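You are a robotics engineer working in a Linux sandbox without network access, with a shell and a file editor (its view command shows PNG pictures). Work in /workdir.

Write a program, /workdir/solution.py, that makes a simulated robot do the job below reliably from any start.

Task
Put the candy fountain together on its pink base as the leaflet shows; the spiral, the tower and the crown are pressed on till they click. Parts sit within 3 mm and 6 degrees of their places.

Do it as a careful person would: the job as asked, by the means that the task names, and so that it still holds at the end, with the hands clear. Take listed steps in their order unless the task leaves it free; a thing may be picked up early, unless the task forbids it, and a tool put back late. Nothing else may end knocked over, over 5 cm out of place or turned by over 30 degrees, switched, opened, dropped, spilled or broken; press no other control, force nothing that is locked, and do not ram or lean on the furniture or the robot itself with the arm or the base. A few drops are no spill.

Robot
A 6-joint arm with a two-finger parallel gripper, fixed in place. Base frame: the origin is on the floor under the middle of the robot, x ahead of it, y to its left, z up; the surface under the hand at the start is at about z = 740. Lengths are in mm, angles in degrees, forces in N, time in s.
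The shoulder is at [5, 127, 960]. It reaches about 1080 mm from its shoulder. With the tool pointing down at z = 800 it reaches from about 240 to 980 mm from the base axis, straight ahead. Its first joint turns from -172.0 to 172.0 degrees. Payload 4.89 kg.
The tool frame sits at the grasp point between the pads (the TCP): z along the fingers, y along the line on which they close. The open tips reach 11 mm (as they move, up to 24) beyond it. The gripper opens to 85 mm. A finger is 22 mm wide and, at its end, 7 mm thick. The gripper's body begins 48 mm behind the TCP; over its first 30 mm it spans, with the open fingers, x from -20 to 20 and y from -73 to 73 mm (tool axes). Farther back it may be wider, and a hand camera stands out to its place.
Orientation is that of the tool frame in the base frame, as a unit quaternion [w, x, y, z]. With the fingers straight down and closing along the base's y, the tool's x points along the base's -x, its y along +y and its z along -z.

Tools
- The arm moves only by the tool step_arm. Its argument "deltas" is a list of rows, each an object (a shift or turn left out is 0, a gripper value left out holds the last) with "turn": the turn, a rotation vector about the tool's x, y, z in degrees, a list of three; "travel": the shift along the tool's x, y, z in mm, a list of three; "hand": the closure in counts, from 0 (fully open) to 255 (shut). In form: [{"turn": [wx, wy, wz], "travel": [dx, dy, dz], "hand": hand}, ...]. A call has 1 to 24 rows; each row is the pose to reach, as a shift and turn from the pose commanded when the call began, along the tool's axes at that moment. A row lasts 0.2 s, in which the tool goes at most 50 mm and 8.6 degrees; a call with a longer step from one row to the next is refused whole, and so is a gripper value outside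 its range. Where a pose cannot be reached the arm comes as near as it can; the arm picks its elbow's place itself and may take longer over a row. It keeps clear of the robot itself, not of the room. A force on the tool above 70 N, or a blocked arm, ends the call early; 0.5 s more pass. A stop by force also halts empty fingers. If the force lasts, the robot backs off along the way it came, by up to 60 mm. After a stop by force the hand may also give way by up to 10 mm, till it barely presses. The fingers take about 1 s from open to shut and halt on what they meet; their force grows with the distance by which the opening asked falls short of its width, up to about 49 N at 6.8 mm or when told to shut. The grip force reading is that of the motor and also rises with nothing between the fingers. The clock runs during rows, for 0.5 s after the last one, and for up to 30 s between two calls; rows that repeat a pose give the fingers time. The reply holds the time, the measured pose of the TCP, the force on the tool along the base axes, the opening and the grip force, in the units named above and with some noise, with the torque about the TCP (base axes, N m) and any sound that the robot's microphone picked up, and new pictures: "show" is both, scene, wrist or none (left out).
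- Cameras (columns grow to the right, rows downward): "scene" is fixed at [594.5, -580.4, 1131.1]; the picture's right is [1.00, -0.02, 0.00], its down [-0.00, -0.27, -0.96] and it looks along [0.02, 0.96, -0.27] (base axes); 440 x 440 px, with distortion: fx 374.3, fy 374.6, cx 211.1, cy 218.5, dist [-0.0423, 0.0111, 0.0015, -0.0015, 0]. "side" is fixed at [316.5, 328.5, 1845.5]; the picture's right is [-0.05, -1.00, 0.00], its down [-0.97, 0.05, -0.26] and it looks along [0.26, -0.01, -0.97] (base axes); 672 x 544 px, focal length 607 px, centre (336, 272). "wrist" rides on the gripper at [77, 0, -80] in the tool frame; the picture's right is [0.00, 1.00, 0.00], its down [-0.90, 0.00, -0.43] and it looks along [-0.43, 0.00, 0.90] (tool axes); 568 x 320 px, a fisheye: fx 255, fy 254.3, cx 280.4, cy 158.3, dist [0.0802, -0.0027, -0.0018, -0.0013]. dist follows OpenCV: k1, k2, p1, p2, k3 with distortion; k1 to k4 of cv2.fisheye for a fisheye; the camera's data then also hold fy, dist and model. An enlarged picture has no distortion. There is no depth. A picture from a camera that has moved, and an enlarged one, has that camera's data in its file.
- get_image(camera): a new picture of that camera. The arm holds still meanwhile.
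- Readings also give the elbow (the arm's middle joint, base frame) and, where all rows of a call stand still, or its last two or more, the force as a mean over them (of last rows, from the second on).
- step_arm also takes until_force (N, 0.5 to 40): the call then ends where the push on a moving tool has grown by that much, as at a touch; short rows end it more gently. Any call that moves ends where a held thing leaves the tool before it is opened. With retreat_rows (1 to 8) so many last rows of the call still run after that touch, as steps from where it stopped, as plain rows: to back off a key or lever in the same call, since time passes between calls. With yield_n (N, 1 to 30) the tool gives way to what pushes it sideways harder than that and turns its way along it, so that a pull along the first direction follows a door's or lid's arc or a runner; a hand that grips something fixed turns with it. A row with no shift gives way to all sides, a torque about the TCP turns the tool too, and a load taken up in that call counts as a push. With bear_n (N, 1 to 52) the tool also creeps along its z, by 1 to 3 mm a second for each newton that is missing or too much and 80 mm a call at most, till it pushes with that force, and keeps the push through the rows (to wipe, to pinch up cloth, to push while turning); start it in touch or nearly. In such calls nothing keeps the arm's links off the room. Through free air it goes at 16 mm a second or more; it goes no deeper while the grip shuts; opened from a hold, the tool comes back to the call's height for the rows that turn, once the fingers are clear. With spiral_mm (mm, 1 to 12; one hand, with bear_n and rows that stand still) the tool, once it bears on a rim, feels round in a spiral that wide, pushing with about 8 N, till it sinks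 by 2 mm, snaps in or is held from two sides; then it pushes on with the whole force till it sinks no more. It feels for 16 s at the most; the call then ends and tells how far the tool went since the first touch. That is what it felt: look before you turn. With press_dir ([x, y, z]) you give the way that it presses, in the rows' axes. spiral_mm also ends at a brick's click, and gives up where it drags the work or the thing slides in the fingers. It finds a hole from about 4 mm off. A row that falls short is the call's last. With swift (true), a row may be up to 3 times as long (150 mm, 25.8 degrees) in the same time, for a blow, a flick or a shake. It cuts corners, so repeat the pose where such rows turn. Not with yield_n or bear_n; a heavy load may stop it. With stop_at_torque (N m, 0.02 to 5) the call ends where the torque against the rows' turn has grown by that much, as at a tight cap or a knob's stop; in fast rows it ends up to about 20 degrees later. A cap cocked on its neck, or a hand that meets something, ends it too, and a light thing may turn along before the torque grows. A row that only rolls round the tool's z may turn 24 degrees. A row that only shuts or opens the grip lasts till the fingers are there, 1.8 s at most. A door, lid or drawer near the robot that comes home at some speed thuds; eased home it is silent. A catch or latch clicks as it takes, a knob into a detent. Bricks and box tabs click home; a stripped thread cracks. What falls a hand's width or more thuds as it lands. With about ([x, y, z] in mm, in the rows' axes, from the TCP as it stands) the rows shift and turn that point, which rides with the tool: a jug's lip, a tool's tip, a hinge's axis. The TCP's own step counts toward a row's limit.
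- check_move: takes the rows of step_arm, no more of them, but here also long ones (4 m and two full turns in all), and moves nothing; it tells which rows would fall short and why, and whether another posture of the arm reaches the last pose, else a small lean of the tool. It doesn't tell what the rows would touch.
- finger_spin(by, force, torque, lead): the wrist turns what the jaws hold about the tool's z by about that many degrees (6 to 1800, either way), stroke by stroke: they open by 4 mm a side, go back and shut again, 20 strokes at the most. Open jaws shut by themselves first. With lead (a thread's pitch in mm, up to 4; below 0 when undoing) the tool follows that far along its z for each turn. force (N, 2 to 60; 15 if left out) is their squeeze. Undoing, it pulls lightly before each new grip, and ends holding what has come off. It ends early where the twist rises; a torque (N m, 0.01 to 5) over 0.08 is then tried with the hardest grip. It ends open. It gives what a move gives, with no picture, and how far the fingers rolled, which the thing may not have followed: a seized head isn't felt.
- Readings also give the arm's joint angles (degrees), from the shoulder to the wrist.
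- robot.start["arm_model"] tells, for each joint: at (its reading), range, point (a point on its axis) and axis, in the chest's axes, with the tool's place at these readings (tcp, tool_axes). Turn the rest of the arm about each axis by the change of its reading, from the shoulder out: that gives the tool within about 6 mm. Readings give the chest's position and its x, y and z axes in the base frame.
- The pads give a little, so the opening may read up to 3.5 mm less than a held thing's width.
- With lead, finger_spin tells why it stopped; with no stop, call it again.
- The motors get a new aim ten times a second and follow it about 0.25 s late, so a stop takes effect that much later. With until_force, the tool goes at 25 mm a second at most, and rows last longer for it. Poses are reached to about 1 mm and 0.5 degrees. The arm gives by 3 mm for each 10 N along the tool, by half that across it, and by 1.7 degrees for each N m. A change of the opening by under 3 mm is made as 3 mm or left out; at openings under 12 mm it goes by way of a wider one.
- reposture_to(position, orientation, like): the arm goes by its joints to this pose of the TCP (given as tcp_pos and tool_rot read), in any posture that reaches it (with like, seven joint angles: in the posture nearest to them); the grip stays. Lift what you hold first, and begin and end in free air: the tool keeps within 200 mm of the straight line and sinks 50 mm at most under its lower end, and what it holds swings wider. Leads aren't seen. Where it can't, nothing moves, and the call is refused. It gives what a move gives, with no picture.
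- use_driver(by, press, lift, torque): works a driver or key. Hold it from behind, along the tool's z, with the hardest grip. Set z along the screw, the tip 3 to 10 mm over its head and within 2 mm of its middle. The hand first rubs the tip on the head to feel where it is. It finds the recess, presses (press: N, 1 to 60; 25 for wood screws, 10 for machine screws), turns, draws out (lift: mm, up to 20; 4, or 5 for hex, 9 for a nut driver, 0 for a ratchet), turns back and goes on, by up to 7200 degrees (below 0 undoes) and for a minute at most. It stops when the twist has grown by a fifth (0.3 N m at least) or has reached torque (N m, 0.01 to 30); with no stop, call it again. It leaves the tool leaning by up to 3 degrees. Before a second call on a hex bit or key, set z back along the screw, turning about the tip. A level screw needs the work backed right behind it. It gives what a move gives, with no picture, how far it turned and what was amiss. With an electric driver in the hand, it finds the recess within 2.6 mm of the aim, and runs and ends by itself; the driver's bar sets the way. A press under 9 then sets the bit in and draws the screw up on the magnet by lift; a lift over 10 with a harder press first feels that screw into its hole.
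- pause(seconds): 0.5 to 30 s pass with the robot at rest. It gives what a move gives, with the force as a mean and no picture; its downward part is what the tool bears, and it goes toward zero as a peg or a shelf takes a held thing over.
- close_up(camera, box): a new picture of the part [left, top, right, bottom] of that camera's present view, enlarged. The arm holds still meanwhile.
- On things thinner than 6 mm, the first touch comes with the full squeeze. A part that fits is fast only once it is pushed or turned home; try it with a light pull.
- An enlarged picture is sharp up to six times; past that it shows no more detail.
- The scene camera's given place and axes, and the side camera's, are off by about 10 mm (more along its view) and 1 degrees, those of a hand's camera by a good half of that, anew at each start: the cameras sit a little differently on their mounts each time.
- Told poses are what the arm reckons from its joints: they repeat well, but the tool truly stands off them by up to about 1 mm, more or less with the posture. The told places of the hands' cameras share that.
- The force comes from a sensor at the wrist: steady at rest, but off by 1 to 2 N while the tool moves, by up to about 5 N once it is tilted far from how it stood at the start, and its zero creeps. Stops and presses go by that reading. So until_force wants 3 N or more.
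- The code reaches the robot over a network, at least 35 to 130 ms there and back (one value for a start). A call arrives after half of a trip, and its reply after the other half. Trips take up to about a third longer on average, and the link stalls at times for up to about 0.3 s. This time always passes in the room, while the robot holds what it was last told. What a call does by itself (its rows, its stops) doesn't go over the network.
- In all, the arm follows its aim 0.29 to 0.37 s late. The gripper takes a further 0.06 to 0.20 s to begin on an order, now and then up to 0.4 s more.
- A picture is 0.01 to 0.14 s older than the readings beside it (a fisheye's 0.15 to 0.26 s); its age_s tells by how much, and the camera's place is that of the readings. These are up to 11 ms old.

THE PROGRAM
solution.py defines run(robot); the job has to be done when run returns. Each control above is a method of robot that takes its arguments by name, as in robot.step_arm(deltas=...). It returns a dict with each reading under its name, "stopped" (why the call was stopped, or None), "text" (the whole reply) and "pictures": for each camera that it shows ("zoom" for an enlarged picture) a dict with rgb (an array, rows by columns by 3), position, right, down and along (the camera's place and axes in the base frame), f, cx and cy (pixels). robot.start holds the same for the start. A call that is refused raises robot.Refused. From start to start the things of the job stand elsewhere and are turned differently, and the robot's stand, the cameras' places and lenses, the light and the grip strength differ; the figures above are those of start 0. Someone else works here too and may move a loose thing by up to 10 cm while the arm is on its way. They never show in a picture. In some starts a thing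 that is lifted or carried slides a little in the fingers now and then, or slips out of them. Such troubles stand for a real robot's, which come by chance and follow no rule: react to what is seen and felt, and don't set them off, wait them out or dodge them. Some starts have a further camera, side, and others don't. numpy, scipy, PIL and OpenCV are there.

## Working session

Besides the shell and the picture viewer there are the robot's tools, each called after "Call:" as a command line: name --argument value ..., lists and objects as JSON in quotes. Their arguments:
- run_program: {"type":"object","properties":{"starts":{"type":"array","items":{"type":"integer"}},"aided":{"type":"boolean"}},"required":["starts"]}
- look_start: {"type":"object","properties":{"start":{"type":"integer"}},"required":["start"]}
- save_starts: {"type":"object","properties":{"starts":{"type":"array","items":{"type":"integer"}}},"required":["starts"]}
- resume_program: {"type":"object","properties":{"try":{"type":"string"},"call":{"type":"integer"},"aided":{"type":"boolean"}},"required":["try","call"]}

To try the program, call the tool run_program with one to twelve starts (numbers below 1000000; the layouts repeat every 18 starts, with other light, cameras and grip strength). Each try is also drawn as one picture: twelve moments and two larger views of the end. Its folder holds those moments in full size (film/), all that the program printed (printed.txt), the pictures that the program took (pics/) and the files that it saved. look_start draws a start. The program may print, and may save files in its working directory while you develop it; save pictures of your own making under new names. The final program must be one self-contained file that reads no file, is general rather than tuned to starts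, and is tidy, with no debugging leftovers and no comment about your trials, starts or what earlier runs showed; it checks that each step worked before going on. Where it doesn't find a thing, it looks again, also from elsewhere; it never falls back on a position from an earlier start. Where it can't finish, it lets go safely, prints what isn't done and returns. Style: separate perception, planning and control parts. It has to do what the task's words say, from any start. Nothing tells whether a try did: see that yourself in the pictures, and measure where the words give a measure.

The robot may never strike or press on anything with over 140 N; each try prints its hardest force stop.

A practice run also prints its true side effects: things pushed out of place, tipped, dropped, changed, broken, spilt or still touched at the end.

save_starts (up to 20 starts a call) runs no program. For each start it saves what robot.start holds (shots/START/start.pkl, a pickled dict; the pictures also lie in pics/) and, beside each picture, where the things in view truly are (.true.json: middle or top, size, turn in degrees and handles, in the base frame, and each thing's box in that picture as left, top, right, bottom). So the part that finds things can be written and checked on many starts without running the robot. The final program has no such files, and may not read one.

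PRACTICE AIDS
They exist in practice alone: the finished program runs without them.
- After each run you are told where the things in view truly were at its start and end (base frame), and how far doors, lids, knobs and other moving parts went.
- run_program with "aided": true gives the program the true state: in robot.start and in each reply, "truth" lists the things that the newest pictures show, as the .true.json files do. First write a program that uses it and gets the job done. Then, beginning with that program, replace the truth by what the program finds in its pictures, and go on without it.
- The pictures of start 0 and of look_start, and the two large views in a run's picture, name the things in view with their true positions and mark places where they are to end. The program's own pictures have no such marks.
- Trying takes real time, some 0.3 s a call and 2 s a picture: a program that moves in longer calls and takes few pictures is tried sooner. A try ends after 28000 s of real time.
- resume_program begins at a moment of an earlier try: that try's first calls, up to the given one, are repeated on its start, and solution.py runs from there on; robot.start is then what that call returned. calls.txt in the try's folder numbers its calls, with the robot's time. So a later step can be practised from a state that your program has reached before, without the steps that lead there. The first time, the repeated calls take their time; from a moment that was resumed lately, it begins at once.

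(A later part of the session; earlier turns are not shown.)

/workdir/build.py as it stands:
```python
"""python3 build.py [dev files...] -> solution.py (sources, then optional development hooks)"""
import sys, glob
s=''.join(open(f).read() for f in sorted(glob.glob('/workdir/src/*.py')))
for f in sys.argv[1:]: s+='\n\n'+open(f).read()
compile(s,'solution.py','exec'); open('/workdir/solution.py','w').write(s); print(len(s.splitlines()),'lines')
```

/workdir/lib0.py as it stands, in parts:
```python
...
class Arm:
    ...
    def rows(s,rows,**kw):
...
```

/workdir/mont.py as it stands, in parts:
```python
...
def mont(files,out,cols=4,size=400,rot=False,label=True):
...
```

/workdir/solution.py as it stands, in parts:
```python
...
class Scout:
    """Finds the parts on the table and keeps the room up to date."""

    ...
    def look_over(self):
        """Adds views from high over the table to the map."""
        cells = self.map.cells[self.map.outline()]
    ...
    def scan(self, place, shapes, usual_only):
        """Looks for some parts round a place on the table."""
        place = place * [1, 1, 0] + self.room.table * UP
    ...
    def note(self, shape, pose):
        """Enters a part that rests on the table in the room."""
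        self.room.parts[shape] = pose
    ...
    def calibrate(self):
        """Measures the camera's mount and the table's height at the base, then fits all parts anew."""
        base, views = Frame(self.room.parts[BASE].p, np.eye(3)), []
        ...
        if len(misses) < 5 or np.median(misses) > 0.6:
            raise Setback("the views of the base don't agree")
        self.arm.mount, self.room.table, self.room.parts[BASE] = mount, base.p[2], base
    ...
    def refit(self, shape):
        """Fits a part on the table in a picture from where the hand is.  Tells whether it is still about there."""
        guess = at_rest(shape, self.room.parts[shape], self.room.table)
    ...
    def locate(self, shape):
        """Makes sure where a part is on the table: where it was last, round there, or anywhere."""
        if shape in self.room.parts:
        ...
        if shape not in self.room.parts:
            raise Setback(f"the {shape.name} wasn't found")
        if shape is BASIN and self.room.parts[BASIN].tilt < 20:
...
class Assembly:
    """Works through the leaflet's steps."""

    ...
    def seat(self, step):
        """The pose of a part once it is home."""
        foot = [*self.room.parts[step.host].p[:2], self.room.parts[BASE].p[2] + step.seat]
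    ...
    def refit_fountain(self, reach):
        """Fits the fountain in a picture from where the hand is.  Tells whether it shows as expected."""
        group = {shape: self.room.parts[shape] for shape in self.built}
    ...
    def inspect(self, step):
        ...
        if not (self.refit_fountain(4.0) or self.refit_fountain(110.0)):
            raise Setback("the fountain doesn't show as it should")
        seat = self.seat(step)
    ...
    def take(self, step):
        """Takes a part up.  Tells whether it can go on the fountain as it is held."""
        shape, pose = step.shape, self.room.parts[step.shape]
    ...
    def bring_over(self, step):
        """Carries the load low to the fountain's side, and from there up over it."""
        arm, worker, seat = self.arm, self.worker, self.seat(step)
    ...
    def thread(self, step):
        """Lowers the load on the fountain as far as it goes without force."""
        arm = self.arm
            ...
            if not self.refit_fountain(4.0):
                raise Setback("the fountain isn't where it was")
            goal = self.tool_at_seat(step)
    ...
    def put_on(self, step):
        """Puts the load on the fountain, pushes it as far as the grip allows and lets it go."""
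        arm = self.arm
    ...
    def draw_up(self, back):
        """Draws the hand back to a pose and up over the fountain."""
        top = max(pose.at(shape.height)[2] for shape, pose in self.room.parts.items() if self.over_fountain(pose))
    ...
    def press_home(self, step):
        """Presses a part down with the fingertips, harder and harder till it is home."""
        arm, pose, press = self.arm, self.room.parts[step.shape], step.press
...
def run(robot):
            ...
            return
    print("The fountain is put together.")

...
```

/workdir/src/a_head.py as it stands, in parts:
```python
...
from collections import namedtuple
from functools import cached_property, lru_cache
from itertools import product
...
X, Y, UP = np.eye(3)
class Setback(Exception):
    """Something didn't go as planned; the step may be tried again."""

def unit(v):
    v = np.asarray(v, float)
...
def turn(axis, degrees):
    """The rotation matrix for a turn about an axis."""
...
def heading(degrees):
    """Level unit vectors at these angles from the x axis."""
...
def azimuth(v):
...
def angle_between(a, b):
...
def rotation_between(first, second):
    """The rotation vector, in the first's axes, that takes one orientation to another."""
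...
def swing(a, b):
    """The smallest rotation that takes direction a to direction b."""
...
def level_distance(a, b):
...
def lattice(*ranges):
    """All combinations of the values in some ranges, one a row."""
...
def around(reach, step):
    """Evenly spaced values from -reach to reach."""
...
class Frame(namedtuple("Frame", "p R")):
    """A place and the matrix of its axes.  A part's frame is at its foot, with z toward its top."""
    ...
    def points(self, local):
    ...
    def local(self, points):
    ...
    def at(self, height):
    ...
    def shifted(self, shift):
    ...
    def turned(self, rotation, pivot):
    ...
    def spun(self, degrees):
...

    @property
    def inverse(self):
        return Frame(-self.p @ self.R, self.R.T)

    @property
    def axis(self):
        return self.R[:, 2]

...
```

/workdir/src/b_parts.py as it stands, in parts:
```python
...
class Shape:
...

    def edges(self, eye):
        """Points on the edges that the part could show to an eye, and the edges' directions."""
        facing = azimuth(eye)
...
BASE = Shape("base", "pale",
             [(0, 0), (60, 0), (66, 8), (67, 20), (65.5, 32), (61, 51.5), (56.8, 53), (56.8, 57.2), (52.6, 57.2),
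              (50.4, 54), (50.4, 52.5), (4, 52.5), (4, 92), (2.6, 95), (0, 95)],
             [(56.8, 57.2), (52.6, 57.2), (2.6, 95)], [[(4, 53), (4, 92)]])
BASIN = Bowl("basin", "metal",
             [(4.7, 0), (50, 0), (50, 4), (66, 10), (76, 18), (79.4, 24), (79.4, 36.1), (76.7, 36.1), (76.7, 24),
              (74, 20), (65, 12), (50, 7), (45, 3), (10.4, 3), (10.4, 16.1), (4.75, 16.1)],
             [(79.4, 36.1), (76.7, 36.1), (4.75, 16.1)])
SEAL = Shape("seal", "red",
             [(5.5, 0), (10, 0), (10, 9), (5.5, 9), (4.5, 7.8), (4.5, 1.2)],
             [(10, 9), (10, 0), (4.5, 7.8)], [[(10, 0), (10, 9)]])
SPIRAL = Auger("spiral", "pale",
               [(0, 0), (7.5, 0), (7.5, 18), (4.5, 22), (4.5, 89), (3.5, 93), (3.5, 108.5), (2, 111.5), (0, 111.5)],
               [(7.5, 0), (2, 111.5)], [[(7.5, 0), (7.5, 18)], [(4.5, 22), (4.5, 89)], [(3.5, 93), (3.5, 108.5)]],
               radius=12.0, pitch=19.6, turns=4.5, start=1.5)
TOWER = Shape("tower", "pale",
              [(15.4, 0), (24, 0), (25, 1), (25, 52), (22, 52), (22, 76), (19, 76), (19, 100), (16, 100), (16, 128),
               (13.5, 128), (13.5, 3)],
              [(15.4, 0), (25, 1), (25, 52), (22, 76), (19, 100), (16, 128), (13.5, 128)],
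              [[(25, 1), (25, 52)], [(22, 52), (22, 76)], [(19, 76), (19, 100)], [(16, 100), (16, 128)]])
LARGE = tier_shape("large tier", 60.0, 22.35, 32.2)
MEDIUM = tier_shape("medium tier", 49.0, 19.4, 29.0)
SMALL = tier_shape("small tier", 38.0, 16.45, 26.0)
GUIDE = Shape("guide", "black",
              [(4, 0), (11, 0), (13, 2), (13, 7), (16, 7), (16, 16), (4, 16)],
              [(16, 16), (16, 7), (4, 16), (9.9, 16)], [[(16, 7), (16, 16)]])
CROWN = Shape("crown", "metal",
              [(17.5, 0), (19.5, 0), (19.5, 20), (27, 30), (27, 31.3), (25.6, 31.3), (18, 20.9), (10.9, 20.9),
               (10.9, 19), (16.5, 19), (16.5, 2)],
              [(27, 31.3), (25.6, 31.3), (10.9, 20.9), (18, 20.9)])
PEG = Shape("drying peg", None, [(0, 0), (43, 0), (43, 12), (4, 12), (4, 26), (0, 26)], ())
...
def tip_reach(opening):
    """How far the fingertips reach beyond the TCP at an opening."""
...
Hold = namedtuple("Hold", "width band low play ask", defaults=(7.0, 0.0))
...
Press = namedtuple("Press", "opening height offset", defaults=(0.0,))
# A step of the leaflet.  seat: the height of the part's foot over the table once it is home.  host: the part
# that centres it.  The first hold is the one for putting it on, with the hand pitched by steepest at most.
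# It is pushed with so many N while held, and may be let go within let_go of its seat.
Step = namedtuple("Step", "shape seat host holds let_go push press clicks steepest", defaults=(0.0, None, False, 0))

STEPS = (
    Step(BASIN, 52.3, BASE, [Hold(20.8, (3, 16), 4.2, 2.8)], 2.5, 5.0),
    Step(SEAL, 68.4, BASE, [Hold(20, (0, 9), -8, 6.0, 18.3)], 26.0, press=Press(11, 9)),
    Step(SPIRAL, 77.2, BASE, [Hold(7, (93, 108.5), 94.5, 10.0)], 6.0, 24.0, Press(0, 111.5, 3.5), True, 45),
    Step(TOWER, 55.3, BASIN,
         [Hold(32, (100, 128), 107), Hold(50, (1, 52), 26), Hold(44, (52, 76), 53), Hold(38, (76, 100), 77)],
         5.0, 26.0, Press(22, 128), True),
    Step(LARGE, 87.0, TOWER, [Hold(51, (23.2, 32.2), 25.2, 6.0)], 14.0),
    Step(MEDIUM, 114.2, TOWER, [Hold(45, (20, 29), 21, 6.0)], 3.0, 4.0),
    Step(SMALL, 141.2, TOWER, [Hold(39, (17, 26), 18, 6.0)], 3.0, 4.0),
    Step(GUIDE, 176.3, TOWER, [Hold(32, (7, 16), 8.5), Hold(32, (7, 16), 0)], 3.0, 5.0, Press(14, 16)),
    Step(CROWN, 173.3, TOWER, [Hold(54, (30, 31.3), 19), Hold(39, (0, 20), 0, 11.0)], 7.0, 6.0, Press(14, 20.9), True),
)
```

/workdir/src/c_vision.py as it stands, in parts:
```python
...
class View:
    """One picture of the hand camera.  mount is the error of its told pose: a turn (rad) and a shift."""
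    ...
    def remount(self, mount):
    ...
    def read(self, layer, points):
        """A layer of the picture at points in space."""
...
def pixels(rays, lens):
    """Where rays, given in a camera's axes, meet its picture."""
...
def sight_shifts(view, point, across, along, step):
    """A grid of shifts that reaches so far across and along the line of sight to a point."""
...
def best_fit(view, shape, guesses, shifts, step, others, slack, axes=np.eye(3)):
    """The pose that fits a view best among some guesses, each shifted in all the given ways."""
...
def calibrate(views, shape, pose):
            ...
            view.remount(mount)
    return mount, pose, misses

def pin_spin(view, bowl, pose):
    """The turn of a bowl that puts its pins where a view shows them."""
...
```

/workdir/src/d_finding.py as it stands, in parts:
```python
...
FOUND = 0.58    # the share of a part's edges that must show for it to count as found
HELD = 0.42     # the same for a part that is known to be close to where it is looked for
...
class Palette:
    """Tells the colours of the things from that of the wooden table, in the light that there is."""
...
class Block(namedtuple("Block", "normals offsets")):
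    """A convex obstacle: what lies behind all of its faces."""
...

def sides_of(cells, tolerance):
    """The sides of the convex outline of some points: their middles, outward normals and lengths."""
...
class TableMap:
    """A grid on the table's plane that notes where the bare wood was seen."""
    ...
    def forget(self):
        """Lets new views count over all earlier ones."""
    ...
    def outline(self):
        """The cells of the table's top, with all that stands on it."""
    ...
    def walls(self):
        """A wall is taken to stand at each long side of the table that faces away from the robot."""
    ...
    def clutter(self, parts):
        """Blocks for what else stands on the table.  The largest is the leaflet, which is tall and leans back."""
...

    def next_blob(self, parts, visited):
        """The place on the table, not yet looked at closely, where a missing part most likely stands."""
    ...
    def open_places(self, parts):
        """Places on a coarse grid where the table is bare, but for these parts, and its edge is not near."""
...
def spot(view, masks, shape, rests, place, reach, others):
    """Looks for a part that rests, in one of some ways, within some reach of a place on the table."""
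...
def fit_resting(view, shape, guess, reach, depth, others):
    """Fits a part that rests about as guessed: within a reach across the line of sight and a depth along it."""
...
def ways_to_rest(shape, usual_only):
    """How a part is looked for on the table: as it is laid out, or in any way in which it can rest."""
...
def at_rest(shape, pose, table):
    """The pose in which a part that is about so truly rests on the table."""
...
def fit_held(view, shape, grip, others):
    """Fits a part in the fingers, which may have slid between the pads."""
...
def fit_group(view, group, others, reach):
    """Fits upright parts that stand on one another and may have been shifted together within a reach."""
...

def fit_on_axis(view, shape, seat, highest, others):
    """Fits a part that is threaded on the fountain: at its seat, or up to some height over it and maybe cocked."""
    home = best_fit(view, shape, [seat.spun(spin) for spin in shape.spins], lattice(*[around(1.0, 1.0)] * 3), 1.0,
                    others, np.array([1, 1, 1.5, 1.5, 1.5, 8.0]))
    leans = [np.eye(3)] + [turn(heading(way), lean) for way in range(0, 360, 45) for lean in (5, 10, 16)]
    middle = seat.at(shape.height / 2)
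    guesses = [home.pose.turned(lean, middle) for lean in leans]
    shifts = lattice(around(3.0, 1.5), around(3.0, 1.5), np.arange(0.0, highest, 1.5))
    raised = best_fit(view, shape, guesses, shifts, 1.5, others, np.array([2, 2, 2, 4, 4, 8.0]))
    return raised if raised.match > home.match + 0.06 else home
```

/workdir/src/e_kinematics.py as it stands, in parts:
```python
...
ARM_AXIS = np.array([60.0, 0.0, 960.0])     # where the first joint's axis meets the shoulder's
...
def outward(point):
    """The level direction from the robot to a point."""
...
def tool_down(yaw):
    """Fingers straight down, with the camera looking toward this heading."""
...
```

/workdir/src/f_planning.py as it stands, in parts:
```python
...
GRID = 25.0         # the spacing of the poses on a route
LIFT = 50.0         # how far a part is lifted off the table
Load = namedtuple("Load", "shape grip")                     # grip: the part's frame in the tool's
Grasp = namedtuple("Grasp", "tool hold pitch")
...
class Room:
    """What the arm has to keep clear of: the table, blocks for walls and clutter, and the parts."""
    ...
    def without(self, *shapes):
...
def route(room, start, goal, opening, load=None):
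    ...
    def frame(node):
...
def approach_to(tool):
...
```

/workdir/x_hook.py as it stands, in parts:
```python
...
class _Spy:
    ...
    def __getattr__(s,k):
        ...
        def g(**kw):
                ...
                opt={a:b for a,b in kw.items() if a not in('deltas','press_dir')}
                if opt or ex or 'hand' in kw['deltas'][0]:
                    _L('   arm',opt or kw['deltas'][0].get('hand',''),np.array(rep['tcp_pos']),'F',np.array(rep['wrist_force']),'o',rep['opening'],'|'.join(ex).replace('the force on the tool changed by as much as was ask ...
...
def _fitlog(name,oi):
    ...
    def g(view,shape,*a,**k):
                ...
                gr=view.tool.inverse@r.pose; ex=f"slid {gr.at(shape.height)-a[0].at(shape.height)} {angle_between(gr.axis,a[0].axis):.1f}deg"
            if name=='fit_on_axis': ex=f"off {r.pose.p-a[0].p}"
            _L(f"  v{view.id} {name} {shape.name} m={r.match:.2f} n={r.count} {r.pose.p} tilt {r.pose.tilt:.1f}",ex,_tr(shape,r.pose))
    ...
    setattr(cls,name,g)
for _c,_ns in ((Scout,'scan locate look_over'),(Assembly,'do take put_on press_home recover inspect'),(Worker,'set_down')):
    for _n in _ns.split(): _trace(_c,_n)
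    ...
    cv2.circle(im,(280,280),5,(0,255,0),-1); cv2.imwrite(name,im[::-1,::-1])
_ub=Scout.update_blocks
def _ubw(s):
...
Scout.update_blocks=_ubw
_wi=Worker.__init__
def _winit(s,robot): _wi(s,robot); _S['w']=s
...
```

```bash
cd /workdir && python3 - <<'EOF'
import re
p='src/b_parts.py'; s=open(p).read()
i=s.index("# A step of the leaflet.")
s=s[:i]+'''# A step of the leaflet.  seat: the height of the part's foot over the table once it is home.  host: the part
# that centres it.  The fit gets tight so far over the seat (tight), and the part may be let go within let_go of
# it.  The first hold is the one for putting it on, with the hand pitched by steepest at most.  It is pushed
# with so many N while it is held.
Step = namedtuple("Step", "shape seat host tight let_go holds press clicks push steepest",
                  defaults=(None, False, 0.0, 0))

STEPS = (
    Step(BASIN, 52.0, BASE, 42.0, 3.0, [Hold(20.8, (3, 16), 4.2, 2.8)]),
    Step(SEAL, 68.0, BASE, 26.0, 25.5, [Hold(20, (0, 9), -8, 6.0, 18.3)], Press(11, 9)),
    Step(SPIRAL, 77.0, BASE, 17.0, 6.0, [Hold(7, (93, 108.5), 94.5, 10.0)], Press(0, 111.5, 3.5), True, 24.0, 45),
    Step(TOWER, 55.0, BASIN, 14.0, 5.0,
         [Hold(32, (100, 128), 107), Hold(50, (1, 52), 26), Hold(44, (52, 76), 53), Hold(38, (76, 100), 77)],
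         Press(22, 128), True, 26.0),
    Step(LARGE, 85.2, TOWER, 26.0, 14.0, [Hold(51, (23.2, 32.2), 25.2, 6.0)]),
    Step(MEDIUM, 114.2, TOWER, 25.0, 10.0, [Hold(45, (20, 29), 21, 6.0)]),
    Step(SMALL, 141.0, TOWER, 29.0, 10.0, [Hold(39, (17, 26), 18, 6.0)]),
    Step(GUIDE, 176.0, TOWER, 9.0, 4.0, [Hold(32, (7, 16), 8.5), Hold(32, (7, 16), 0)], Press(14, 16)),
    Step(CROWN, 174.2, TOWER, 16.0, 7.0, [Hold(54, (30, 31.3), 19), Hold(39, (0, 20), 0, 11.0)], Press(14, 20.9), True),
)
'''
s=s.replace('''    def edges(self, eye):
        """Points on the edges that the part''','''    @property
    def throat(self):
        """The height at which the part's bore is first at its narrowest."""
        return float(min(map(tuple, self.section))[1])

    def edges(self, eye):
        """Points on the edges that the part''')
open(p,'w').write(s)

p='src/d_finding.py'; s=open(p).read()
i=s.index("def fit_on_axis")
s=s[:i]+'''def fit_on_axis(view, shape, seat, highest, others):
    """Fits a part that is threaded on the fountain: at its seat, or up to some height over it and maybe cocked."""
    home = best_fit(view, shape, [seat.spun(spin) for spin in shape.spins], lattice([-1, 0, 1], [-1, 0, 1], [0]), 1.0,
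                    others, np.array([1, 1, 0.01, 1.5, 1.5, 8.0]))
    leans = [np.eye(3)] + [turn(heading(way), lean) for way in range(0, 360, 45) for lean in (5, 10, 16)]
    middle = seat.at(shape.height / 2)
    guesses = [seat.spun(azimuth(home.pose.R[:, 0])).turned(lean, middle) for lean in leans]
    shifts = lattice(around(3.0, 1.5), around(3.0, 1.5), np.arange(0.0, highest, 1.5))
    raised = best_fit(view, shape, guesses, shifts, 1.5, others, np.array([2, 2, 2, 4, 4, 8.0]))
    seated = level_distance(home.pose.at(shape.height / 2), middle) < 1.8 and home.match > raised.match - 0.08
    return home if seated else raised
'''
open(p,'w').write(s)

p='src/f_planning.py'; s=open(p).read()
s=s.replace("LIFT = 50.0 ","LIFT = 60.0 ")
open(p,'w').write(s)
EOF
cat > src/g_control.py <<'EOF'


# ======================================================================================
# Control
# ======================================================================================

TOUCH = 4.0     # the force that counts as a touch
NUDGE = 8.0     # the force under which a chamfer leads a part in
GIVE = 0.35     # how far the arm gives for each N
WIDE = 85.0     # the widest opening


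class Arm:
    """The robot's arm, gripper and hand camera."""

    def __init__(self, robot):
        self.robot = robot
        self.mount = np.zeros(6)
        self.clicks = 0
        self.note(robot.start)
        self.lens = robot.get_image(camera="wrist")["pictures"]["wrist"]
        axes = np.column_stack([self.lens[k] for k in ("right", "down", "along")])
        self.camera = self.tool.inverse @ Frame(np.asarray(self.lens["position"], float), axes)

    def note(self, reply):
        w, x, y, z = reply["tool_rot"]
        self.tool = Frame(np.array(reply["tcp_pos"], float), Rotation.from_quat([x, y, z, w]).as_matrix())
        self.opening = float(reply["opening"])
        self.force = np.array(reply["wrist_force"], float)
        heard = [line for line in reply["text"].splitlines() if line.startswith("heard")]
        self.clicks += any("snap" in line or "click" in line for line in heard)

    def send(self, rows, **options):
        """Runs some rows.  Tells whether they ended early, which only rows that feel their way may do."""
        try:
            reply = self.robot.step_arm(deltas=rows, **options)
        except self.robot.Refused as refusal:
            raise Setback(f"a move was refused: {refusal}") from refusal
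        self.note(reply)
        if "left the tool" in (reply["stopped"] or ""):
            raise Slip("it slipped out of the fingers")
        if reply["stopped"] and not options:
            raise Setback(reply["stopped"])
        if "out of reach" in reply["text"]:
            raise Setback("the arm fell short of a pose")
        return bool(reply["stopped"])

    def row(self, frame):
        return {"travel": self.tool.local(frame.p).tolist(), "turn": rotation_between(self.tool.R, frame.R).tolist()}

    def follow(self, legs, **options):
        """Goes along straight legs, each a pose and the mm a row to it, and comes to rest."""
        path = [self.tool]
        for goal, stride in legs:
            path += steps_between(path[-1], goal, stride)
        path = path[1:] + path[-1:]
        return any(self.send([self.row(frame) for frame in path[k:k + 24]], **options)
                   for k in range(0, len(path), 24))

    def go(self, frames, stride=40.0):
        self.follow([(frame, stride) for frame in frames])

    def feel(self, legs, force=TOUCH):
        """Goes along legs till the tool touches something.  Tells whether it did."""
        return self.follow(legs, until_force=force)

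    def bear_down(self, force, **options):
        self.send([{}] * 10, bear_n=force, press_dir=(-self.tool.R[2]).tolist(), **options)

    def relax(self, unloaded):
        """Eases off till the upward force is about what it was with the tool unloaded."""
        for _ in range(3):
            if self.force[2] - unloaded > 3.5:
                self.send([{"travel": (GIVE * (self.force[2] - unloaded) * self.tool.R[2]).tolist()}] * 2)

    def set_opening(self, width):
        self.send([{"hand": int(round(np.clip(255 * (1 - width / WIDE), 0, 255)))}])

    def wide_view(self):
        return View(self.robot.get_image(camera="wrist")["pictures"]["wrist"], self.mount, self.tool, self.opening)

    def view_of(self, centre, radius):
        """A picture of a ball in space, enlarged as far as that fits."""
        sight = self.tool.local(centre) - self.camera.p
        first = unit(np.cross(sight, Y))
        rim = heading(np.arange(0, 360, 30))[:, :2] @ np.array([first, np.cross(unit(sight), first)])
        uv = pixels((sight + radius * rim) @ self.camera.R, self.lens)
        size = np.array(self.lens["rgb"].shape[1::-1])
        side = max(np.ptp(uv, axis=0).max(), 56.0)
        if side > 1.15 * size.min():
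            return self.wide_view()
        side = int(min(side, size.min()))
        left, top = np.clip((uv.min(axis=0) + uv.max(axis=0) - side) / 2, 0, size - side).astype(int).tolist()
        reply = self.robot.close_up(camera="wrist", box=[left, top, left + side, top + side])
        return View(reply["pictures"]["zoom"], self.mount, self.tool, self.opening)


def steps_between(start, end, stride):
    """The poses on the straight line from one pose to another, at most a stride and a row's turn apart."""
    twist = rotation_between(start.R, end.R)
    count = int(np.ceil(max(np.linalg.norm(end.p - start.p) / stride, np.linalg.norm(twist) / 6.5, 1e-3)))
    return [Frame(start.p + share * (end.p - start.p),
                  start.R @ Rotation.from_rotvec(share * twist, degrees=True).as_matrix())
            for share in np.arange(1, count + 1) / count]


class Worker:
    """The arm in its room: it travels, looks, and takes up and lets go of parts."""

    def __init__(self, robot):
        self.arm, self.room, self.load = Arm(robot), Room(), None

    @property
    def held(self):
        """The pose of the part in the fingers."""
        return self.arm.tool @ self.load.grip

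    def travel(self, goal):
        self.arm.go(route(self.room, self.arm.tool, goal, self.arm.opening, self.load))

    def face(self, target, distance, elevation=65.0, yaw=0.0):
        """Points the camera at a place, with the fingers out of its way."""
        self.travel(viewpoint(self.room, self.arm.camera, target, distance, elevation, yaw, WIDE))
        if self.arm.opening < WIDE - 3:
            self.arm.set_opening(WIDE)

    def view_of_part(self, shape, pose, margin=8.0):
        return self.arm.view_of(pose.at(shape.height / 2), shape.size + margin)

    def grip(self, shape, hold, tool, lift):
        """From about the approach pose, goes in round a part, shuts the fingers on it and lifts it."""
        arm, back = self.arm, approach_to(tool)
        if np.linalg.norm(rotation_between(arm.tool.R, tool.R)) < 0.7:
            tool = Frame(tool.at(tip_reach(hold.width)) - tip_reach(hold.width) * arm.tool.axis, arm.tool.R)
        if arm.feel([(Frame(back.at(10.0), tool.R), 5.0), (Frame(tool.at(-16.0), tool.R), 5.0), (tool, 2.5)]):
            if np.linalg.norm(arm.tool.p - tool.p) > 3.5:
                arm.go([back], 10.0)
                raise Setback("the fingers met something on their way to it")
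        arm.set_opening(hold.ask)
        if not -3.5 < arm.opening - hold.width < 2.5:
            arm.set_opening(hold.width + 2 * hold.play)
            arm.go([back], 10.0)
            raise Setback("the fingers didn't close on it")
        grip = arm.tool.inverse @ self.room.parts.pop(shape)
        self.load = Load(shape, grip.shifted(-grip.at(np.mean(hold.band))[1] * Y))
        arm.go([arm.tool.shifted(lift * UP)], 10.0)

    def check_grip(self):
        """Looks how the load sits in the fingers now.  Tells whether it shows there."""
        shape, grip = self.load
        fit = fit_held(self.view_of_part(shape, self.held), shape, grip, self.room.parts)
        if fit.match > HELD:
            self.load = Load(shape, self.arm.tool.inverse @ fit.pose)
        return fit.match > HELD

    def let_go(self, play):
        self.room.parts[self.load.shape] = self.held
        self.load = None
        self.arm.set_opening(self.arm.opening + 2 * play)

    def set_down(self, step, places):
        """Puts the load down on a free part of the table."""
        arm, shape = self.arm, step.shape
        goal = plan_set_down(self.room, places, step, arm.tool, arm.opening, self.load)
        self.travel(goal.shifted(25.0 * UP))
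        doubt = 5.0 if self.check_grip() else 25.0
        rest = at_rest(shape, goal @ self.load.grip, self.room.table)
        rest = rest.shifted((self.room.table - rest.points(shape.bulk)[:, 2].min()) * UP)
        goal = rest @ self.load.grip.inverse
        arm.feel([(goal.shifted(10.0 * UP), 4.0), (goal.shifted(-3.0 * UP), 1.5)])
        if arm.tool.p[2] > goal.p[2] + doubt:
            self.room.blocks.append(block_round(rest.at(shape.height / 2), 20.0))
            arm.go([goal.shifted(LIFT * UP)], 10.0)
            raise Setback("something is in its way on the table")
        self.let_go(7.0)
        arm.go([approach_to(arm.tool)], 10.0)
EOF
python3 - <<'EOF'
p='/workdir/src/a_head.py'; s=open(p).read()
s=s.replace('''def unit(v):''','''class Slip(Setback):
    """The part in the fingers has left them."""


def unit(v):''',1)
open(p,'w').write(s)
p='/workdir/src/d_finding.py'; s=open(p).read()
s=s.replace('''def sides_of(''','''def block_round(middle, reach):
    normals = np.vstack([np.eye(3), -np.eye(3)])
    return Block(normals, normals @ middle + reach)


def sides_of(''',1)
open(p,'w').write(s)
EOF
cat > src/h_job.py <<'EOF'


# ======================================================================================
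# The job
# ======================================================================================

SHAPES = (BASE, BASIN, LARGE, MEDIUM, SMALL, TOWER, CROWN, SPIRAL, GUIDE, SEAL)     # as they are looked for
CALIBRATION_VIEWS = ((280, 65, 120), (270, 65, 70), (230, 80, 10), (380, 70, 30), (230, 55, 0), (250, 45, -35),
                     (270, 65, -70), (280, 65, -120))       # distance, elevation and yaw
ACTIONS = 16        # the most that is done for one step of the leaflet, with all that is tried again
HOVER = 12.0        # how far over the fountain's top a part is lined up


class Scout:
    """Finds the parts on the table and keeps the room up to date."""

    def __init__(self, worker):
        self.worker, self.arm, self.room = worker, worker.arm, worker.room
        self.palette = self.map = self.places = None
        self.sightings = {}

    def look_round(self):
        """Begins the map of the table from where the hand starts."""
        start, views = self.arm.tool, []
        for yaw in (-65, 0, 65):
            self.worker.travel(Frame(start.p, tool_down(azimuth(outward(start.p)) + yaw)))
            views.append(self.arm.wide_view())
        self.palette = Palette(views)
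        self.map = TableMap(self.palette)
        for view in views:
            self.add_to_map(view)

    def survey(self):
        """Maps the table, finds the parts and calibrates the camera."""
        if not self.map:
            self.look_round()
        self.search(SHAPES, usual_only=True)
        self.locate(BASE)
        self.calibrate()
        self.search(SHAPES, usual_only=False)
        self.room.blocks = self.map.obstacles(self.room.parts)
        self.places = self.map.open_places(self.room.parts)

    def add_to_map(self, view):
        self.map.add(view)
        if self.places is None:
            self.room.blocks = self.map.obstacles(self.room.parts)

    def look_over(self):
        """Maps the table anew from high over it."""
        cells = self.map.cells[self.map.outline()]
        middle = azimuth(outward(cells[np.linalg.norm(cells - ARM_AXIS, axis=1) < 1000].mean(axis=0)))
        self.map.forget()
        for side in (25, 0, -25):
            self.worker.face(ARM_AXIS * [1, 1, 0] + 760 * heading(middle + side) + self.room.table * UP, 520)
            self.add_to_map(self.arm.wide_view())

    def missing(self, shapes):
        return [shape for shape in shapes if shape not in self.room.parts]

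    def search(self, shapes, usual_only):
        """Looks over the table, then closely at what the map can't account for, till these parts are found."""
        if self.missing(shapes):
            self.look_over()
        visited = []
        while self.missing(shapes) and len(visited) < 25:
            place = self.map.next_blob(self.room.parts, visited)
            if place is None:
                return
            visited.append(place)
            with suppress(Setback):
                self.scan(place, self.missing(shapes), usual_only)

    def scan(self, place, shapes, usual_only):
        """Looks for some parts round a place on the table."""
        place = place * [1, 1, 0] + self.room.table * UP
        self.worker.face(place, 300)
        view = self.arm.view_of(place + 15 * UP, 150)
        self.add_to_map(view)
        masks = self.palette.masks(view)
        for shape in shapes:
            others = self.room.without(*((PEG,) if shape is SPIRAL else ()))
            fit = spot(view, masks, shape, ways_to_rest(shape, usual_only), place, 110, others)
            if fit:
                closer = self.worker.view_of_part(shape, fit.pose, 15.0)
                fit = fit_resting(closer, shape, fit.pose, 2.0, 4.0, others)
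                if fit.match > FOUND:
                    self.sightings[shape] = closer
                    self.note(shape, fit.pose)

    def note(self, shape, pose):
        """Enters a part that rests on the table in the room."""
        self.room.parts[shape] = pose
        if shape is SPIRAL and pose.tilt < 20 and pose.p[2] > self.room.table + 3:
            self.room.parts[PEG] = Frame(pose.p * [1, 1, 0] + self.room.table * UP, np.eye(3))

    def calibrate(self):
        """Measures the camera's mount and the table's height at the base, then fits all parts anew."""
        base, views = Frame(self.room.parts[BASE].p, np.eye(3)), []
        for outlook in CALIBRATION_VIEWS:
            self.worker.face(base.at(60), *outlook)
            views.append(self.arm.view_of(base.at(60), 85))
        mount, base, misses = calibrate(views, BASE, base)
        if len(misses) < 6 or np.median(misses) > 0.6:
            raise Setback("the views of the base don't agree")
        self.arm.mount, self.room.table, self.room.parts[BASE] = mount, base.p[2], base
        for shape, view in self.sightings.items():
            view.remount(mount)
            if shape is not BASE:
                fit = fit_resting(view, shape, self.room.parts[shape], 20.0, 20.0, {})
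                self.note(shape, at_rest(shape, fit.pose, self.room.table))

    def refit(self, shape):
        """Fits a part on the table in a picture from where the hand is.  Tells whether it is still about there."""
        guess = at_rest(shape, self.room.parts[shape], self.room.table)
        view = self.worker.view_of_part(shape, guess)
        fit = fit_resting(view, shape, guess, 6.0, 0.0, self.room.without(shape))
        if fit.match > FOUND:
            self.note(shape, fit.pose)
        return fit.match > FOUND

    def locate(self, shape):
        """Makes sure where a part is on the table: where it was last, round there, or anywhere."""
        if shape in self.room.parts:
            place = self.room.parts[shape].at(shape.height / 2)
            self.worker.face(place, 210 + 1.2 * shape.size)
            if not self.refit(shape):
                del self.room.parts[shape]
                self.scan(place, [shape], usual_only=False)
        self.search([shape], usual_only=False)
        if shape not in self.room.parts:
            raise Setback(f"the {shape.name} wasn't found")
        if shape is BASIN and self.room.parts[BASIN].tilt < 20:
            pose = self.room.parts[BASIN]
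            self.room.parts[BASIN] = pose.spun(pin_spin(self.arm.view_of(pose.at(10), 45), BASIN, pose))


class Fountain:
    """What is built so far: where it stands, and how the next part sits on it."""

    def __init__(self, worker):
        self.worker, self.arm, self.room = worker, worker.arm, worker.room
        self.built = [BASE]

    @property
    def top(self):
        """The height of its highest point."""
        return max(self.room.parts[shape].at(shape.height)[2] for shape in self.built)

    def seat(self, step):
        """The pose of a part once it is home."""
        foot = [*self.room.parts[step.host].p[:2], self.room.parts[BASE].p[2] + step.seat]
        return Frame(np.array(foot), np.eye(3))

    def under(self, point):
        """Whether a point is over the fountain."""
        return level_distance(point, self.room.parts[BASE].p) < 70

    def add(self, step):
        """Counts a part that is home as built."""
        pose = self.room.parts[step.shape]
        foot = [*pose.at(step.shape.height / 2)[:2], self.seat(step).p[2]]
        self.room.parts[step.shape] = Frame(np.array(foot), swing(pose.axis, UP) @ pose.R)
        self.built.append(step.shape)

    def refit(self, reach):
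        """Fits the fountain in a picture from where the hand is.  Tells whether it shows as expected."""
        group = {shape: self.room.parts[shape] for shape in self.built}
        others = self.room.without(*self.built)
        if self.worker.load:
            others[self.worker.load.shape] = self.worker.held
        middle = self.room.parts[BASE].at(0.3 * (self.top - self.room.table) + 55)
        group, match, count = fit_group(self.arm.view_of(middle, 95 + reach), group, others, reach)
        if match > HELD and count > 40:
            self.room.parts.update(group)
        return match > HELD or count <= 40

    def look_at(self, step):
        """Faces a step's seat, and makes sure where the fountain stands."""
        self.worker.face(self.seat(step).at(step.shape.height / 2), 200 + step.shape.size, 55)
        if not (self.refit(4.0) or self.refit(110.0)):
            raise Setback("the fountain doesn't show as it should")

    def inspect(self, step):
        """Looks where on the fountain's axis a step's part is.  Tells whether it is there."""
        self.look_at(step)
        shape, seat = step.shape, self.seat(step)
        highest = self.top - seat.p[2] + 3
        rise = np.clip(self.room.parts[shape].p[2] - seat.p[2], 0, highest)
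        view = self.worker.view_of_part(shape, seat.shifted(rise / 2 * UP), 12 + rise / 2)
        fit = fit_on_axis(view, shape, seat, min(rise + 12, highest), self.room.without(shape))
        if fit.match > HELD:
            self.room.parts[shape] = fit.pose
        return fit.match > HELD


class Assembly:
    """Works through the leaflet's steps."""

    def __init__(self, robot):
        self.worker = Worker(robot)
        self.arm, self.room = self.worker.arm, self.worker.room
        self.scout, self.fountain = Scout(self.worker), Fountain(self.worker)
        self.pressed = set()        # the parts that have clicked, or have had the hardest press

    def take(self, step):
        """Takes a part up.  Tells whether it can go on the fountain as it is held."""
        shape, pose = step.shape, self.room.parts[step.shape]
        carriers = self.fountain.built if self.fountain.under(pose.p) else []
        grasp = plan_grasp(self.room, step, pose, carriers=carriers)
        if not grasp:
            raise Setback("the fingers can't get at it")
        tool, hold = grasp.tool, grasp.hold
        self.arm.set_opening(hold.width + 2 * hold.play)
        self.worker.travel(approach_to(tool))
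        if not carriers:
            if not self.scout.refit(shape):
                raise Setback("it is no longer where it was")
            tool = carried_along(tool, hold, pose, self.room.parts[shape])
        self.pressed.discard(shape)
        self.worker.grip(shape, hold, tool, self.fountain.top + HOVER - pose.p[2] if carriers else LIFT)
        return regrasps_left(step, hold, grasp.pitch) == 0

    def bring_over(self, step):
        """Carries the load low to the fountain's side, and from there up over it."""
        arm, worker, seat = self.arm, self.worker, self.fountain.seat(step)
        rise = self.fountain.top + HOVER - seat.p[2]
        goal = Frame(seat.p, swing(worker.held.axis, UP) @ worker.held.R) @ worker.load.grip.inverse
        goal = best_turn(self.room, goal, seat.p, rise, arm.tool, arm.opening, self.fountain.built).shifted(rise * UP)
        if not self.fountain.under(worker.held.p):
            worker.travel(staging(self.room, arm.tool, goal, arm.opening, worker.load))
        worker.travel(goal)

    def line_up(self, step):
        """Looks at the load and the fountain, and rights the load.  Gives the tool's pose that has it home."""
        arm, worker, throat = self.arm, self.worker, step.shape.throat
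        if not worker.check_grip():
            raise Setback("it doesn't show in the fingers as it should")
        if not self.fountain.refit(4.0):
            raise Setback("the fountain isn't where it was")
        if worker.held.tilt > 0.8:
            arm.go([arm.tool.turned(swing(worker.held.axis, UP), worker.held.at(throat)).shifted(2.0 * UP)], 4.0)
        return arm.tool.shifted(self.fountain.seat(step).at(throat) - worker.held.at(throat))

    def thread(self, step):
        """Lowers the load on the fountain as far as it goes without force."""
        arm = self.arm
        for search in (0, 0, 3, 5):
            goal, unloaded = self.line_up(step), arm.force[2]
            stages = [(arm.tool.p[2] - goal.p[2] - 4.0, 2.0), (step.tight + 5.0, 4.0), (step.tight - 5.0, 1.25),
                      (-2.5, 2.5)]
            arm.feel([(goal.shifted(height * UP), stride) for height, stride in stages if height <= stages[0][0]], NUDGE)
            if search and arm.tool.p[2] - goal.p[2] > step.let_go:
                arm.bear_down(NUDGE, spiral_mm=search)
                arm.relax(unloaded)
            if arm.tool.p[2] - goal.p[2] <= step.let_go:
                return
            arm.go([arm.tool.shifted(10.0 * UP)], 4.0)
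        raise Setback("it doesn't go down on the fountain")

    def put_on(self, step):
        """Puts the load on the fountain, pushes it as far as the grip allows and lets it go."""
        arm = self.arm
        self.bring_over(step)
        unloaded, clicks = arm.force[2], arm.clicks
        self.thread(step)
        if step.push and arm.clicks == clicks and angle_between(self.worker.load.grip.axis, -UP) < 10:
            arm.bear_down(step.push)
        if arm.clicks > clicks:
            self.pressed.add(step.shape)
        arm.relax(unloaded)
        self.worker.let_go(step.holds[0].play)
        self.draw_up(approach_to(arm.tool))

    def draw_up(self, back):
        """Draws the hand back to a pose and up over the fountain."""
        top = max(pose.at(shape.height)[2] for shape, pose in self.room.parts.items() if self.fountain.under(pose.p))
        self.arm.go([back, back.shifted(max(top + 50 - back.p[2], 0) * UP)], 12.0)

    def press_home(self, step):
        """Presses a part down with the fingertips, harder and harder till it is home."""
        arm, pose, press = self.arm, self.room.parts[step.shape], step.press
        spot_on, reach = pose.at(press.height), tip_reach(press.opening)
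        seated = self.fountain.seat(step).p[2] + press.height + reach
        rise = max(self.fountain.top - spot_on[2], 0) + 20
        tool = best_turn(self.room, Frame(spot_on + reach * UP + press.offset * Y, tool_down(0)), spot_on, rise,
                         arm.tool, press.opening, [*self.fountain.built, step.shape])
        arm.set_opening(press.opening)
        self.worker.travel(tool.shifted(rise * UP))
        tool, clicks = Frame(tool.p, arm.tool.R), arm.clicks
        arm.feel([(tool.shifted((rise - 5.0) * UP), 4.0), (tool.shifted(6.0 * UP), 4.0), (tool.shifted(-4.0 * UP), 1.5)])
        if arm.tool.p[2] > tool.p[2] + 4.0:
            raise Setback("the fingertips met something on their way to it")
        for force in (16, 26, 36, 46, 52):
            arm.bear_down(force)
            if arm.clicks > clicks or arm.tool.p[2] < seated + (-3.0 if step.clicks else 0.8):
                break
        if arm.tool.p[2] < seated - 3.0:
            raise Setback("the fingertips missed it")
        self.pressed.add(step.shape)
        self.room.parts[step.shape] = pose.shifted(min(arm.tool.p[2] - tool.p[2], 0) * UP)
        self.draw_up(arm.tool)

    def advance(self, step):
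        """Looks where a step's part is and does what is next for it."""
        shape, fountain = step.shape, self.fountain
        if self.worker.load:
            self.worker.set_down(step, self.scout.places)
        if shape in self.room.parts and fountain.under(self.room.parts[shape].p) and fountain.inspect(step):
            pose, seat = self.room.parts[shape], fountain.seat(step)
            centred = level_distance(pose.at(shape.height / 2), seat.p) < 2.5 and pose.tilt < 5
            if centred and abs(pose.p[2] - seat.p[2]) < 2 and (shape in self.pressed or not step.clicks):
                return fountain.add(step)
            if centred and step.press and pose.p[2] - seat.p[2] < step.let_go + 2:
                return self.press_home(step)
        else:
            self.scout.locate(shape)
        if self.take(step):
            self.put_on(step)

    def recover(self, step, setback):
        """Gets the hand free after a setback, and makes sure where the fountain stands."""
        arm, worker, fountain = self.arm, self.worker, self.fountain
        if worker.load and isinstance(setback, Slip):
            pose = worker.held
            worker.let_go(5.0)
            if not fountain.under(pose.p):
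                self.room.parts[step.shape] = at_rest(step.shape, pose, self.room.table)
        if fountain.under(arm.tool.p):
            foot = worker.held.p[2] if worker.load else arm.tool.p[2] - 40
            arm.go([arm.tool.shifted(max(fountain.top + HOVER - foot, 0) * UP)], 8.0)
            if worker.load:
                worker.set_down(step, self.scout.places)
                fountain.look_at(step)

    def prepare(self):
        """Surveys the table.  Tells whether that worked."""
        for _ in range(3):
            try:
                self.scout.survey()
                return True
            except Setback as setback:
                print(f"Survey: {setback}.")
        return False

    def do(self, step):
        """Carries out a step of the leaflet.  Tells whether its part is home."""
        setback = None
        for _ in range(ACTIONS):
            try:
                if setback:
                    self.recover(step, setback)
                setback = None
                self.advance(step)
            except Setback as error:
                print(f"{step.shape.name.capitalize()}: {error}.")
                setback = error
            if step.shape in self.fountain.built:
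                return True
        self.give_up(step, setback)
        return False

    def give_up(self, step, setback):
        """Leaves the hand empty and clear."""
        with suppress(Setback):
            self.recover(step, setback)
            if self.worker.load:
                self.worker.set_down(step, self.scout.places)
        if self.worker.load:
            with suppress(Setback):
                start = self.arm.tool
                self.arm.feel([(start.shifted((self.room.table - start.p[2]) * UP), 2.5)])
                self.worker.let_go(7.0)
                self.arm.go([start.shifted(LIFT * UP)], 10.0)


def run(robot):
    assembly = Assembly(robot)
    left = list(STEPS)
    if assembly.prepare():
        while left and assembly.do(left[0]):
            del left[0]
    if left:
        print("Not done, and not on the fountain:", ", ".join(step.shape.name for step in left))
    else:
        print("The fountain is put together.")
EOF
python3 - <<'EOF'
p='/workdir/src/a_head.py'; s=open(p).read()
s=s.replace("from functools import","from contextlib import suppress\nfrom functools import",1)
open(p,'w').write(s)
p='/workdir/src/d_finding.py'; s=open(p).read()
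s=s.replace('''    def next_blob(''','''    def obstacles(self, parts):
        return self.walls() + self.clutter(parts)

    def next_blob(''',1)
open(p,'w').write(s)
p='/workdir/x_hook.py'; s=open(p).read()
s=s.replace("(Assembly,'do take put_on press_home recover inspect')","(Assembly,'do take put_on press_home recover'),(Fountain,'inspect')")
i=s.index("_ub=Scout.update_blocks"); j=s.index("_wi=Worker")
s=s[:i]+'''_ub=Scout.search
def _ubw(s,*a,**k):
    m=s.missing(a[0]); _ub(s,*a,**k)
    if m: _S['m']=_S.get('m',0)+1; _mapimg(s.map,s.room,f"map{_S['m']:02d}.png"); _L('searched',[x.name for x in m][:3],'missing',[x.name for x in s.missing(a[0])])
Scout.search=_ubw
_lu=Assembly.line_up
def _luw(s,step):
    g=_lu(s,step); _S['goal']=g; _L('  goal',g.p,'tilt %.2f'%s.worker.held.tilt); return g
Assembly.line_up=_luw
'''+s[j:]
s=s.replace("if opt or ex or 'hand' in kw['deltas'][0]:","if ex or 'bear_n' in opt or kw['deltas'][0].get('hand',0)>=200 or (opt and _S.get('goal') and np.hypot(*(_S['goal'].p-rep['tcp_pos'])[:2])<9):")
s=s.replace('''ex=f"off {r.pose.p-a[0].p}"''','''sg=unit((a[0].p-view.eye)*[1,1,0]); of=r.pose.at(shape.height/2)-a[0].at(shape.height/2); ex=f"off along {of@sg:.2f} across {of@np.cross(UP,sg):.2f} z {of[2]:.2f}"''')
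open(p,'w').write(s)
EOF
cat dev.py; python3 build.py x_hook.py
```

```text
import glob, pickle, json, os, time
from mont import mont
for _f in sorted(glob.glob('/workdir/src/*.py')): exec(compile(open(_f).read(), _f, 'exec'))
np.set_printoptions(precision=2,suppress=True,linewidth=160)
def oldview(f, mount=np.zeros(6)):
    d=pickle.load(open(f,'rb'))
    return View(d['pic'],mount,Frame(d['p'],d['R']),d['opening'])
def overlay(view, group, scale=1, text=None, others={}):
    im=np.asarray(view.picture['rgb'])[:,:,::-1].astype(np.uint8).copy()
    if scale!=1: im=cv2.resize(im,None,fx=scale,fy=scale,interpolation=cv2.INTER_CUBIC)
    if group:
        P,N,o,w=edge_terms(view,group,others,0.7)
        for u,ww in zip((view.project(P)+0.5)*scale-0.5,w): cv2.circle(im,(int(u[0]*16),int(u[1]*16)),18,(0,255,0) if ww>0.4 else (255,0,255),-1,cv2.LINE_AA,4)
    if text: cv2.putText(im,text,(3,im.shape[0]-8),0,0.7,(0,255,255),2)
    return im
1845 lines
```

```bash
cd /workdir && python3 - <<'EOF'
p='/workdir/src/h_job.py'; s=open(p).read()
s=s.replace('''        for view in views:
            self.add_to_map(view)
''','''        self.add_to_map(*views)
''')
s=s.replace('''    def add_to_map(self, view):
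        self.map.add(view)
''','''    def add_to_map(self, *views):
        """Adds views to the map.  The obstacles follow it only as long as no part has been moved."""
        for view in views:
            self.map.add(view)
''')
s=s.replace('''        """Maps the table anew from high over it."""''','''        """Adds views from high over the table to the map."""''')
s=s.replace('''        self.map.forget()
        for side in''','''        for side in''')
s=s.replace('''        if self.missing(shapes):
            self.look_over()
        visited = []
''','''        if not self.missing(shapes):
            return
        if not usual_only:
            self.map.forget()
        self.look_over()
        visited = []
''')
s=s.replace('''        rise = np.clip(self.room.parts[shape].p[2] - seat.p[2], 0, highest)
''','''        rise = np.clip(self.room.parts[shape].p[2] - seat.p[2], 0, highest) if shape in self.room.parts else highest
''')
s=s.replace('''        if shape in self.room.parts and fountain.under(self.room.parts[shape].p) and fountain.inspect(step):''','''        if (shape not in self.room.parts or fountain.under(self.room.parts[shape].p)) and fountain.inspect(step):''')
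open(p,'w').write(s)
p='/workdir/src/g_control.py'; s=open(p).read()
s=s.replace("self.load = Load(shape, grip.shifted(-grip.at(np.mean(hold.band))[1] * Y))","self.load = Load(shape, grip.shifted(-grip.at(np.mean(hold.band))[1] * Y), arm.opening)")
s=s.replace('''        shape, grip = self.load
''','''        shape, grip, width = self.load
        if self.arm.opening < width - 3.5:
            raise Slip("it is gone from the fingers")
''')
s=s.replace("self.load = Load(shape, self.arm.tool.inverse @ fit.pose)","self.load = Load(shape, self.arm.tool.inverse @ fit.pose, width)")
open(p,'w').write(s)
p='/workdir/src/f_planning.py'; s=open(p).read()
s=s.replace('''Load = namedtuple("Load", "shape grip")                     #''','''Load = namedtuple("Load", "shape grip width")               #''')
open(p,'w').write(s)
p='/workdir/src/c_vision.py'; s=open(p).read()
s=s.replace('''        for view in views:
            shifts = sight_shifts(view, pose.p, search, search, 1.0)''','''        for view in views:
            view.remount(mount)
            shifts = sight_shifts(view, pose.p, search, search, 1.0)''')
s=s.replace('''        for view in views:
            view.remount(mount)
    return mount, pose, misses''','''    return mount, pose, misses''')
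open(p,'w').write(s)
EOF
cat >> dev.py <<'EOF'
ALL={s.name:s for s in SHAPES+(PEG,)}
def loadview(run,i):
    d=pickle.load(open(f'/workdir/runs/{run}/v{i:03d}.pkl','rb'))
    pic={**d['pic'],'rgb':cv2.imdecode(d['pic']['rgb'],1)}
    v=View(pic,d['mount'],Frame(d['p'],d['R']),d['opening']); v.d=d
    v.parts={ALL[k]:Frame(*f) for k,f in d['parts'].items()}
    v.load=d['load'] and (ALL[d['load'][0]],Frame(*d['load'][1]))
    return v
EOF
cat > t11.py <<'EOF'
from dev import *
run='018_start0'
def seat(v,step): return Frame(np.array([*v.parts[step.host].p[:2],v.parts[BASE].p[2]+step.seat]),np.eye(3))
S={s.shape:s for s in STEPS}
for i,sh in [(45,BASIN),(51,SEAL),(53,SEAL),(59,SPIRAL),(61,SPIRAL),(80,TOWER),(95,LARGE),(105,MEDIUM),(117,SMALL),(127,GUIDE),(133,CROWN),(135,CROWN)]:
    v=loadview(run,i); st=seat(v,S[sh]); oth={k:p for k,p in v.parts.items() if k is not sh}
    t=time.time(); f=fit_on_axis(v,sh,st,36,oth); sg=unit((st.p-v.eye)*[1,1,0]); of=f.pose.at(sh.height/2)-st.at(sh.height/2)
    print(i,sh.name,'m %.2f n %d along %.2f across %.2f z %.2f tilt %.1f'%(f.match,f.count,of@sg,of@np.cross(UP,sg),of[2],f.pose.tilt),'%.1fs'%(time.time()-t))
print('absent')
for i,sh in [(35,BASIN),(44,SEAL),(45,SEAL),(52,SPIRAL),(60,TOWER),(79,LARGE),(80,LARGE),(94,MEDIUM),(95,MEDIUM),(104,SMALL),(105,SMALL),(116,GUIDE),(117,GUIDE),(126,CROWN),(127,CROWN)]:
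    v=loadview(run,i)
    if i==35: v.remount(loadview(run,45).d['mount']); v.parts=dict(loadview(run,40).parts)
    st=seat(v,S[sh]); oth={k:p for k,p in v.parts.items() if k is not sh}
    top=max(p.at(k.height)[2] for k,p in oth.items() if level_distance(p.p,st.p)<70)
    f=fit_on_axis(v,sh,st,top-st.p[2]+3,oth); sg=unit((st.p-v.eye)*[1,1,0]); of=f.pose.at(sh.height/2)-st.at(sh.height/2)
    print(i,sh.name,'m %.2f n %d along %.2f across %.2f z %.2f tilt %.1f'%(f.match,f.count,of@sg,of@np.cross(UP,sg),of[2],f.pose.tilt))
vs=[loadview(run,i) for i in range(1,7)]
M=TableMap(Palette(vs[:3]))
for v in vs: M.add(v)
o=M.outline(); M2=TableMap(M.palette)
for v in vs[3:]: M2.add(v)
r=np.linalg.norm((M.cells-ARM_AXIS)[...,:2],axis=2)<1100
print('uncovered by look_over',(o&r&~np.isfinite(M2.blur)).sum(),'of',(o&r).sum())
EOF
python3 t11.py
```

```text
45 basin m 0.89 n 160 along 0.28 across -0.38 z -0.00 tilt 0.0 0.4s
51 seal m 0.93 n 62 along 0.31 across -0.15 z 24.13 tilt 0.8 0.3s
53 seal m 0.92 n 53 along 0.42 across -0.10 z -0.00 tilt 0.1 0.3s
59 spiral m 0.67 n 168 along 0.36 across 0.12 z 0.00 tilt 0.3 0.6s
61 spiral m 0.67 n 169 along 0.22 across 0.09 z 0.00 tilt 0.2 0.6s
80 tower m 0.66 n 278 along -0.14 across -0.09 z -0.00 tilt 0.5 0.6s
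95 large tier m 0.47 n 48 along 0.16 across 2.70 z -1.57 tilt 10.8 0.3s
105 medium tier m 0.58 n 54 along -0.70 across -0.07 z -0.00 tilt 0.3 0.3s
117 small tier m 0.67 n 49 along -0.68 across 0.24 z -0.00 tilt 0.3 0.3s
127 guide m 0.87 n 106 along -1.18 across -0.35 z -0.00 tilt 0.4 0.4s
133 crown m 0.83 n 178 along 0.29 across -0.05 z 0.00 tilt 0.2 0.4s
135 crown m 0.84 n 178 along -0.85 across 0.03 z -0.00 tilt 0.2 0.4s
absent
35 basin m 0.20 n 119 along -1.15 across 4.53 z 17.28 tilt 5.5
44 seal m 0.38 n 56 along -4.70 across -0.81 z -0.49 tilt 8.6
45 seal m 0.37 n 56 along -4.66 across -0.77 z -0.50 tilt 8.9
52 spiral m 0.19 n 169 along -0.97 across -1.39 z 0.00 tilt 1.5
60 tower m 0.08 n 278 along -1.14 across -0.32 z 0.00 tilt 0.3
79 large tier m 0.53 n 47 along -0.63 across 4.84 z 108.00 tilt 14.7
80 large tier m 0.50 n 38 along 0.58 across -4.14 z 105.09 tilt 16.8
94 medium tier m 0.51 n 53 along -1.77 across 4.09 z 75.47 tilt 15.5
95 medium tier m 0.55 n 33 along 0.74 across -3.96 z 64.21 tilt 17.9
104 small tier m 0.37 n 59 along -0.74 across 5.46 z 15.11 tilt 17.6
105 small tier m 0.39 n 59 along -0.60 across 5.44 z 15.05 tilt 17.9
116 guide m 0.25 n 106 along -4.36 across -1.41 z 0.23 tilt 7.1
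117 guide m 0.26 n 106 along 1.60 across -0.51 z 0.00 tilt 0.4
126 crown m 0.23 n 165 along -0.60 across -3.57 z 0.73 tilt 17.8
127 crown m 0.18 n 125 along 1.32 across 0.38 z 0.00 tilt 0.5
uncovered by look_over 873 of 31173
```

```bash
cd /workdir && python3 -c "
from mont import mont
r='runs/018_start0/'
mont([r+x for x in ['o095_large.jpg','o105_medium.jpg','o117_small.jpg','o082_large.jpg','o094_group.jpg','o092_large.jpg']],'view/a.png',3,480)
"
```

```text
(no output)
```

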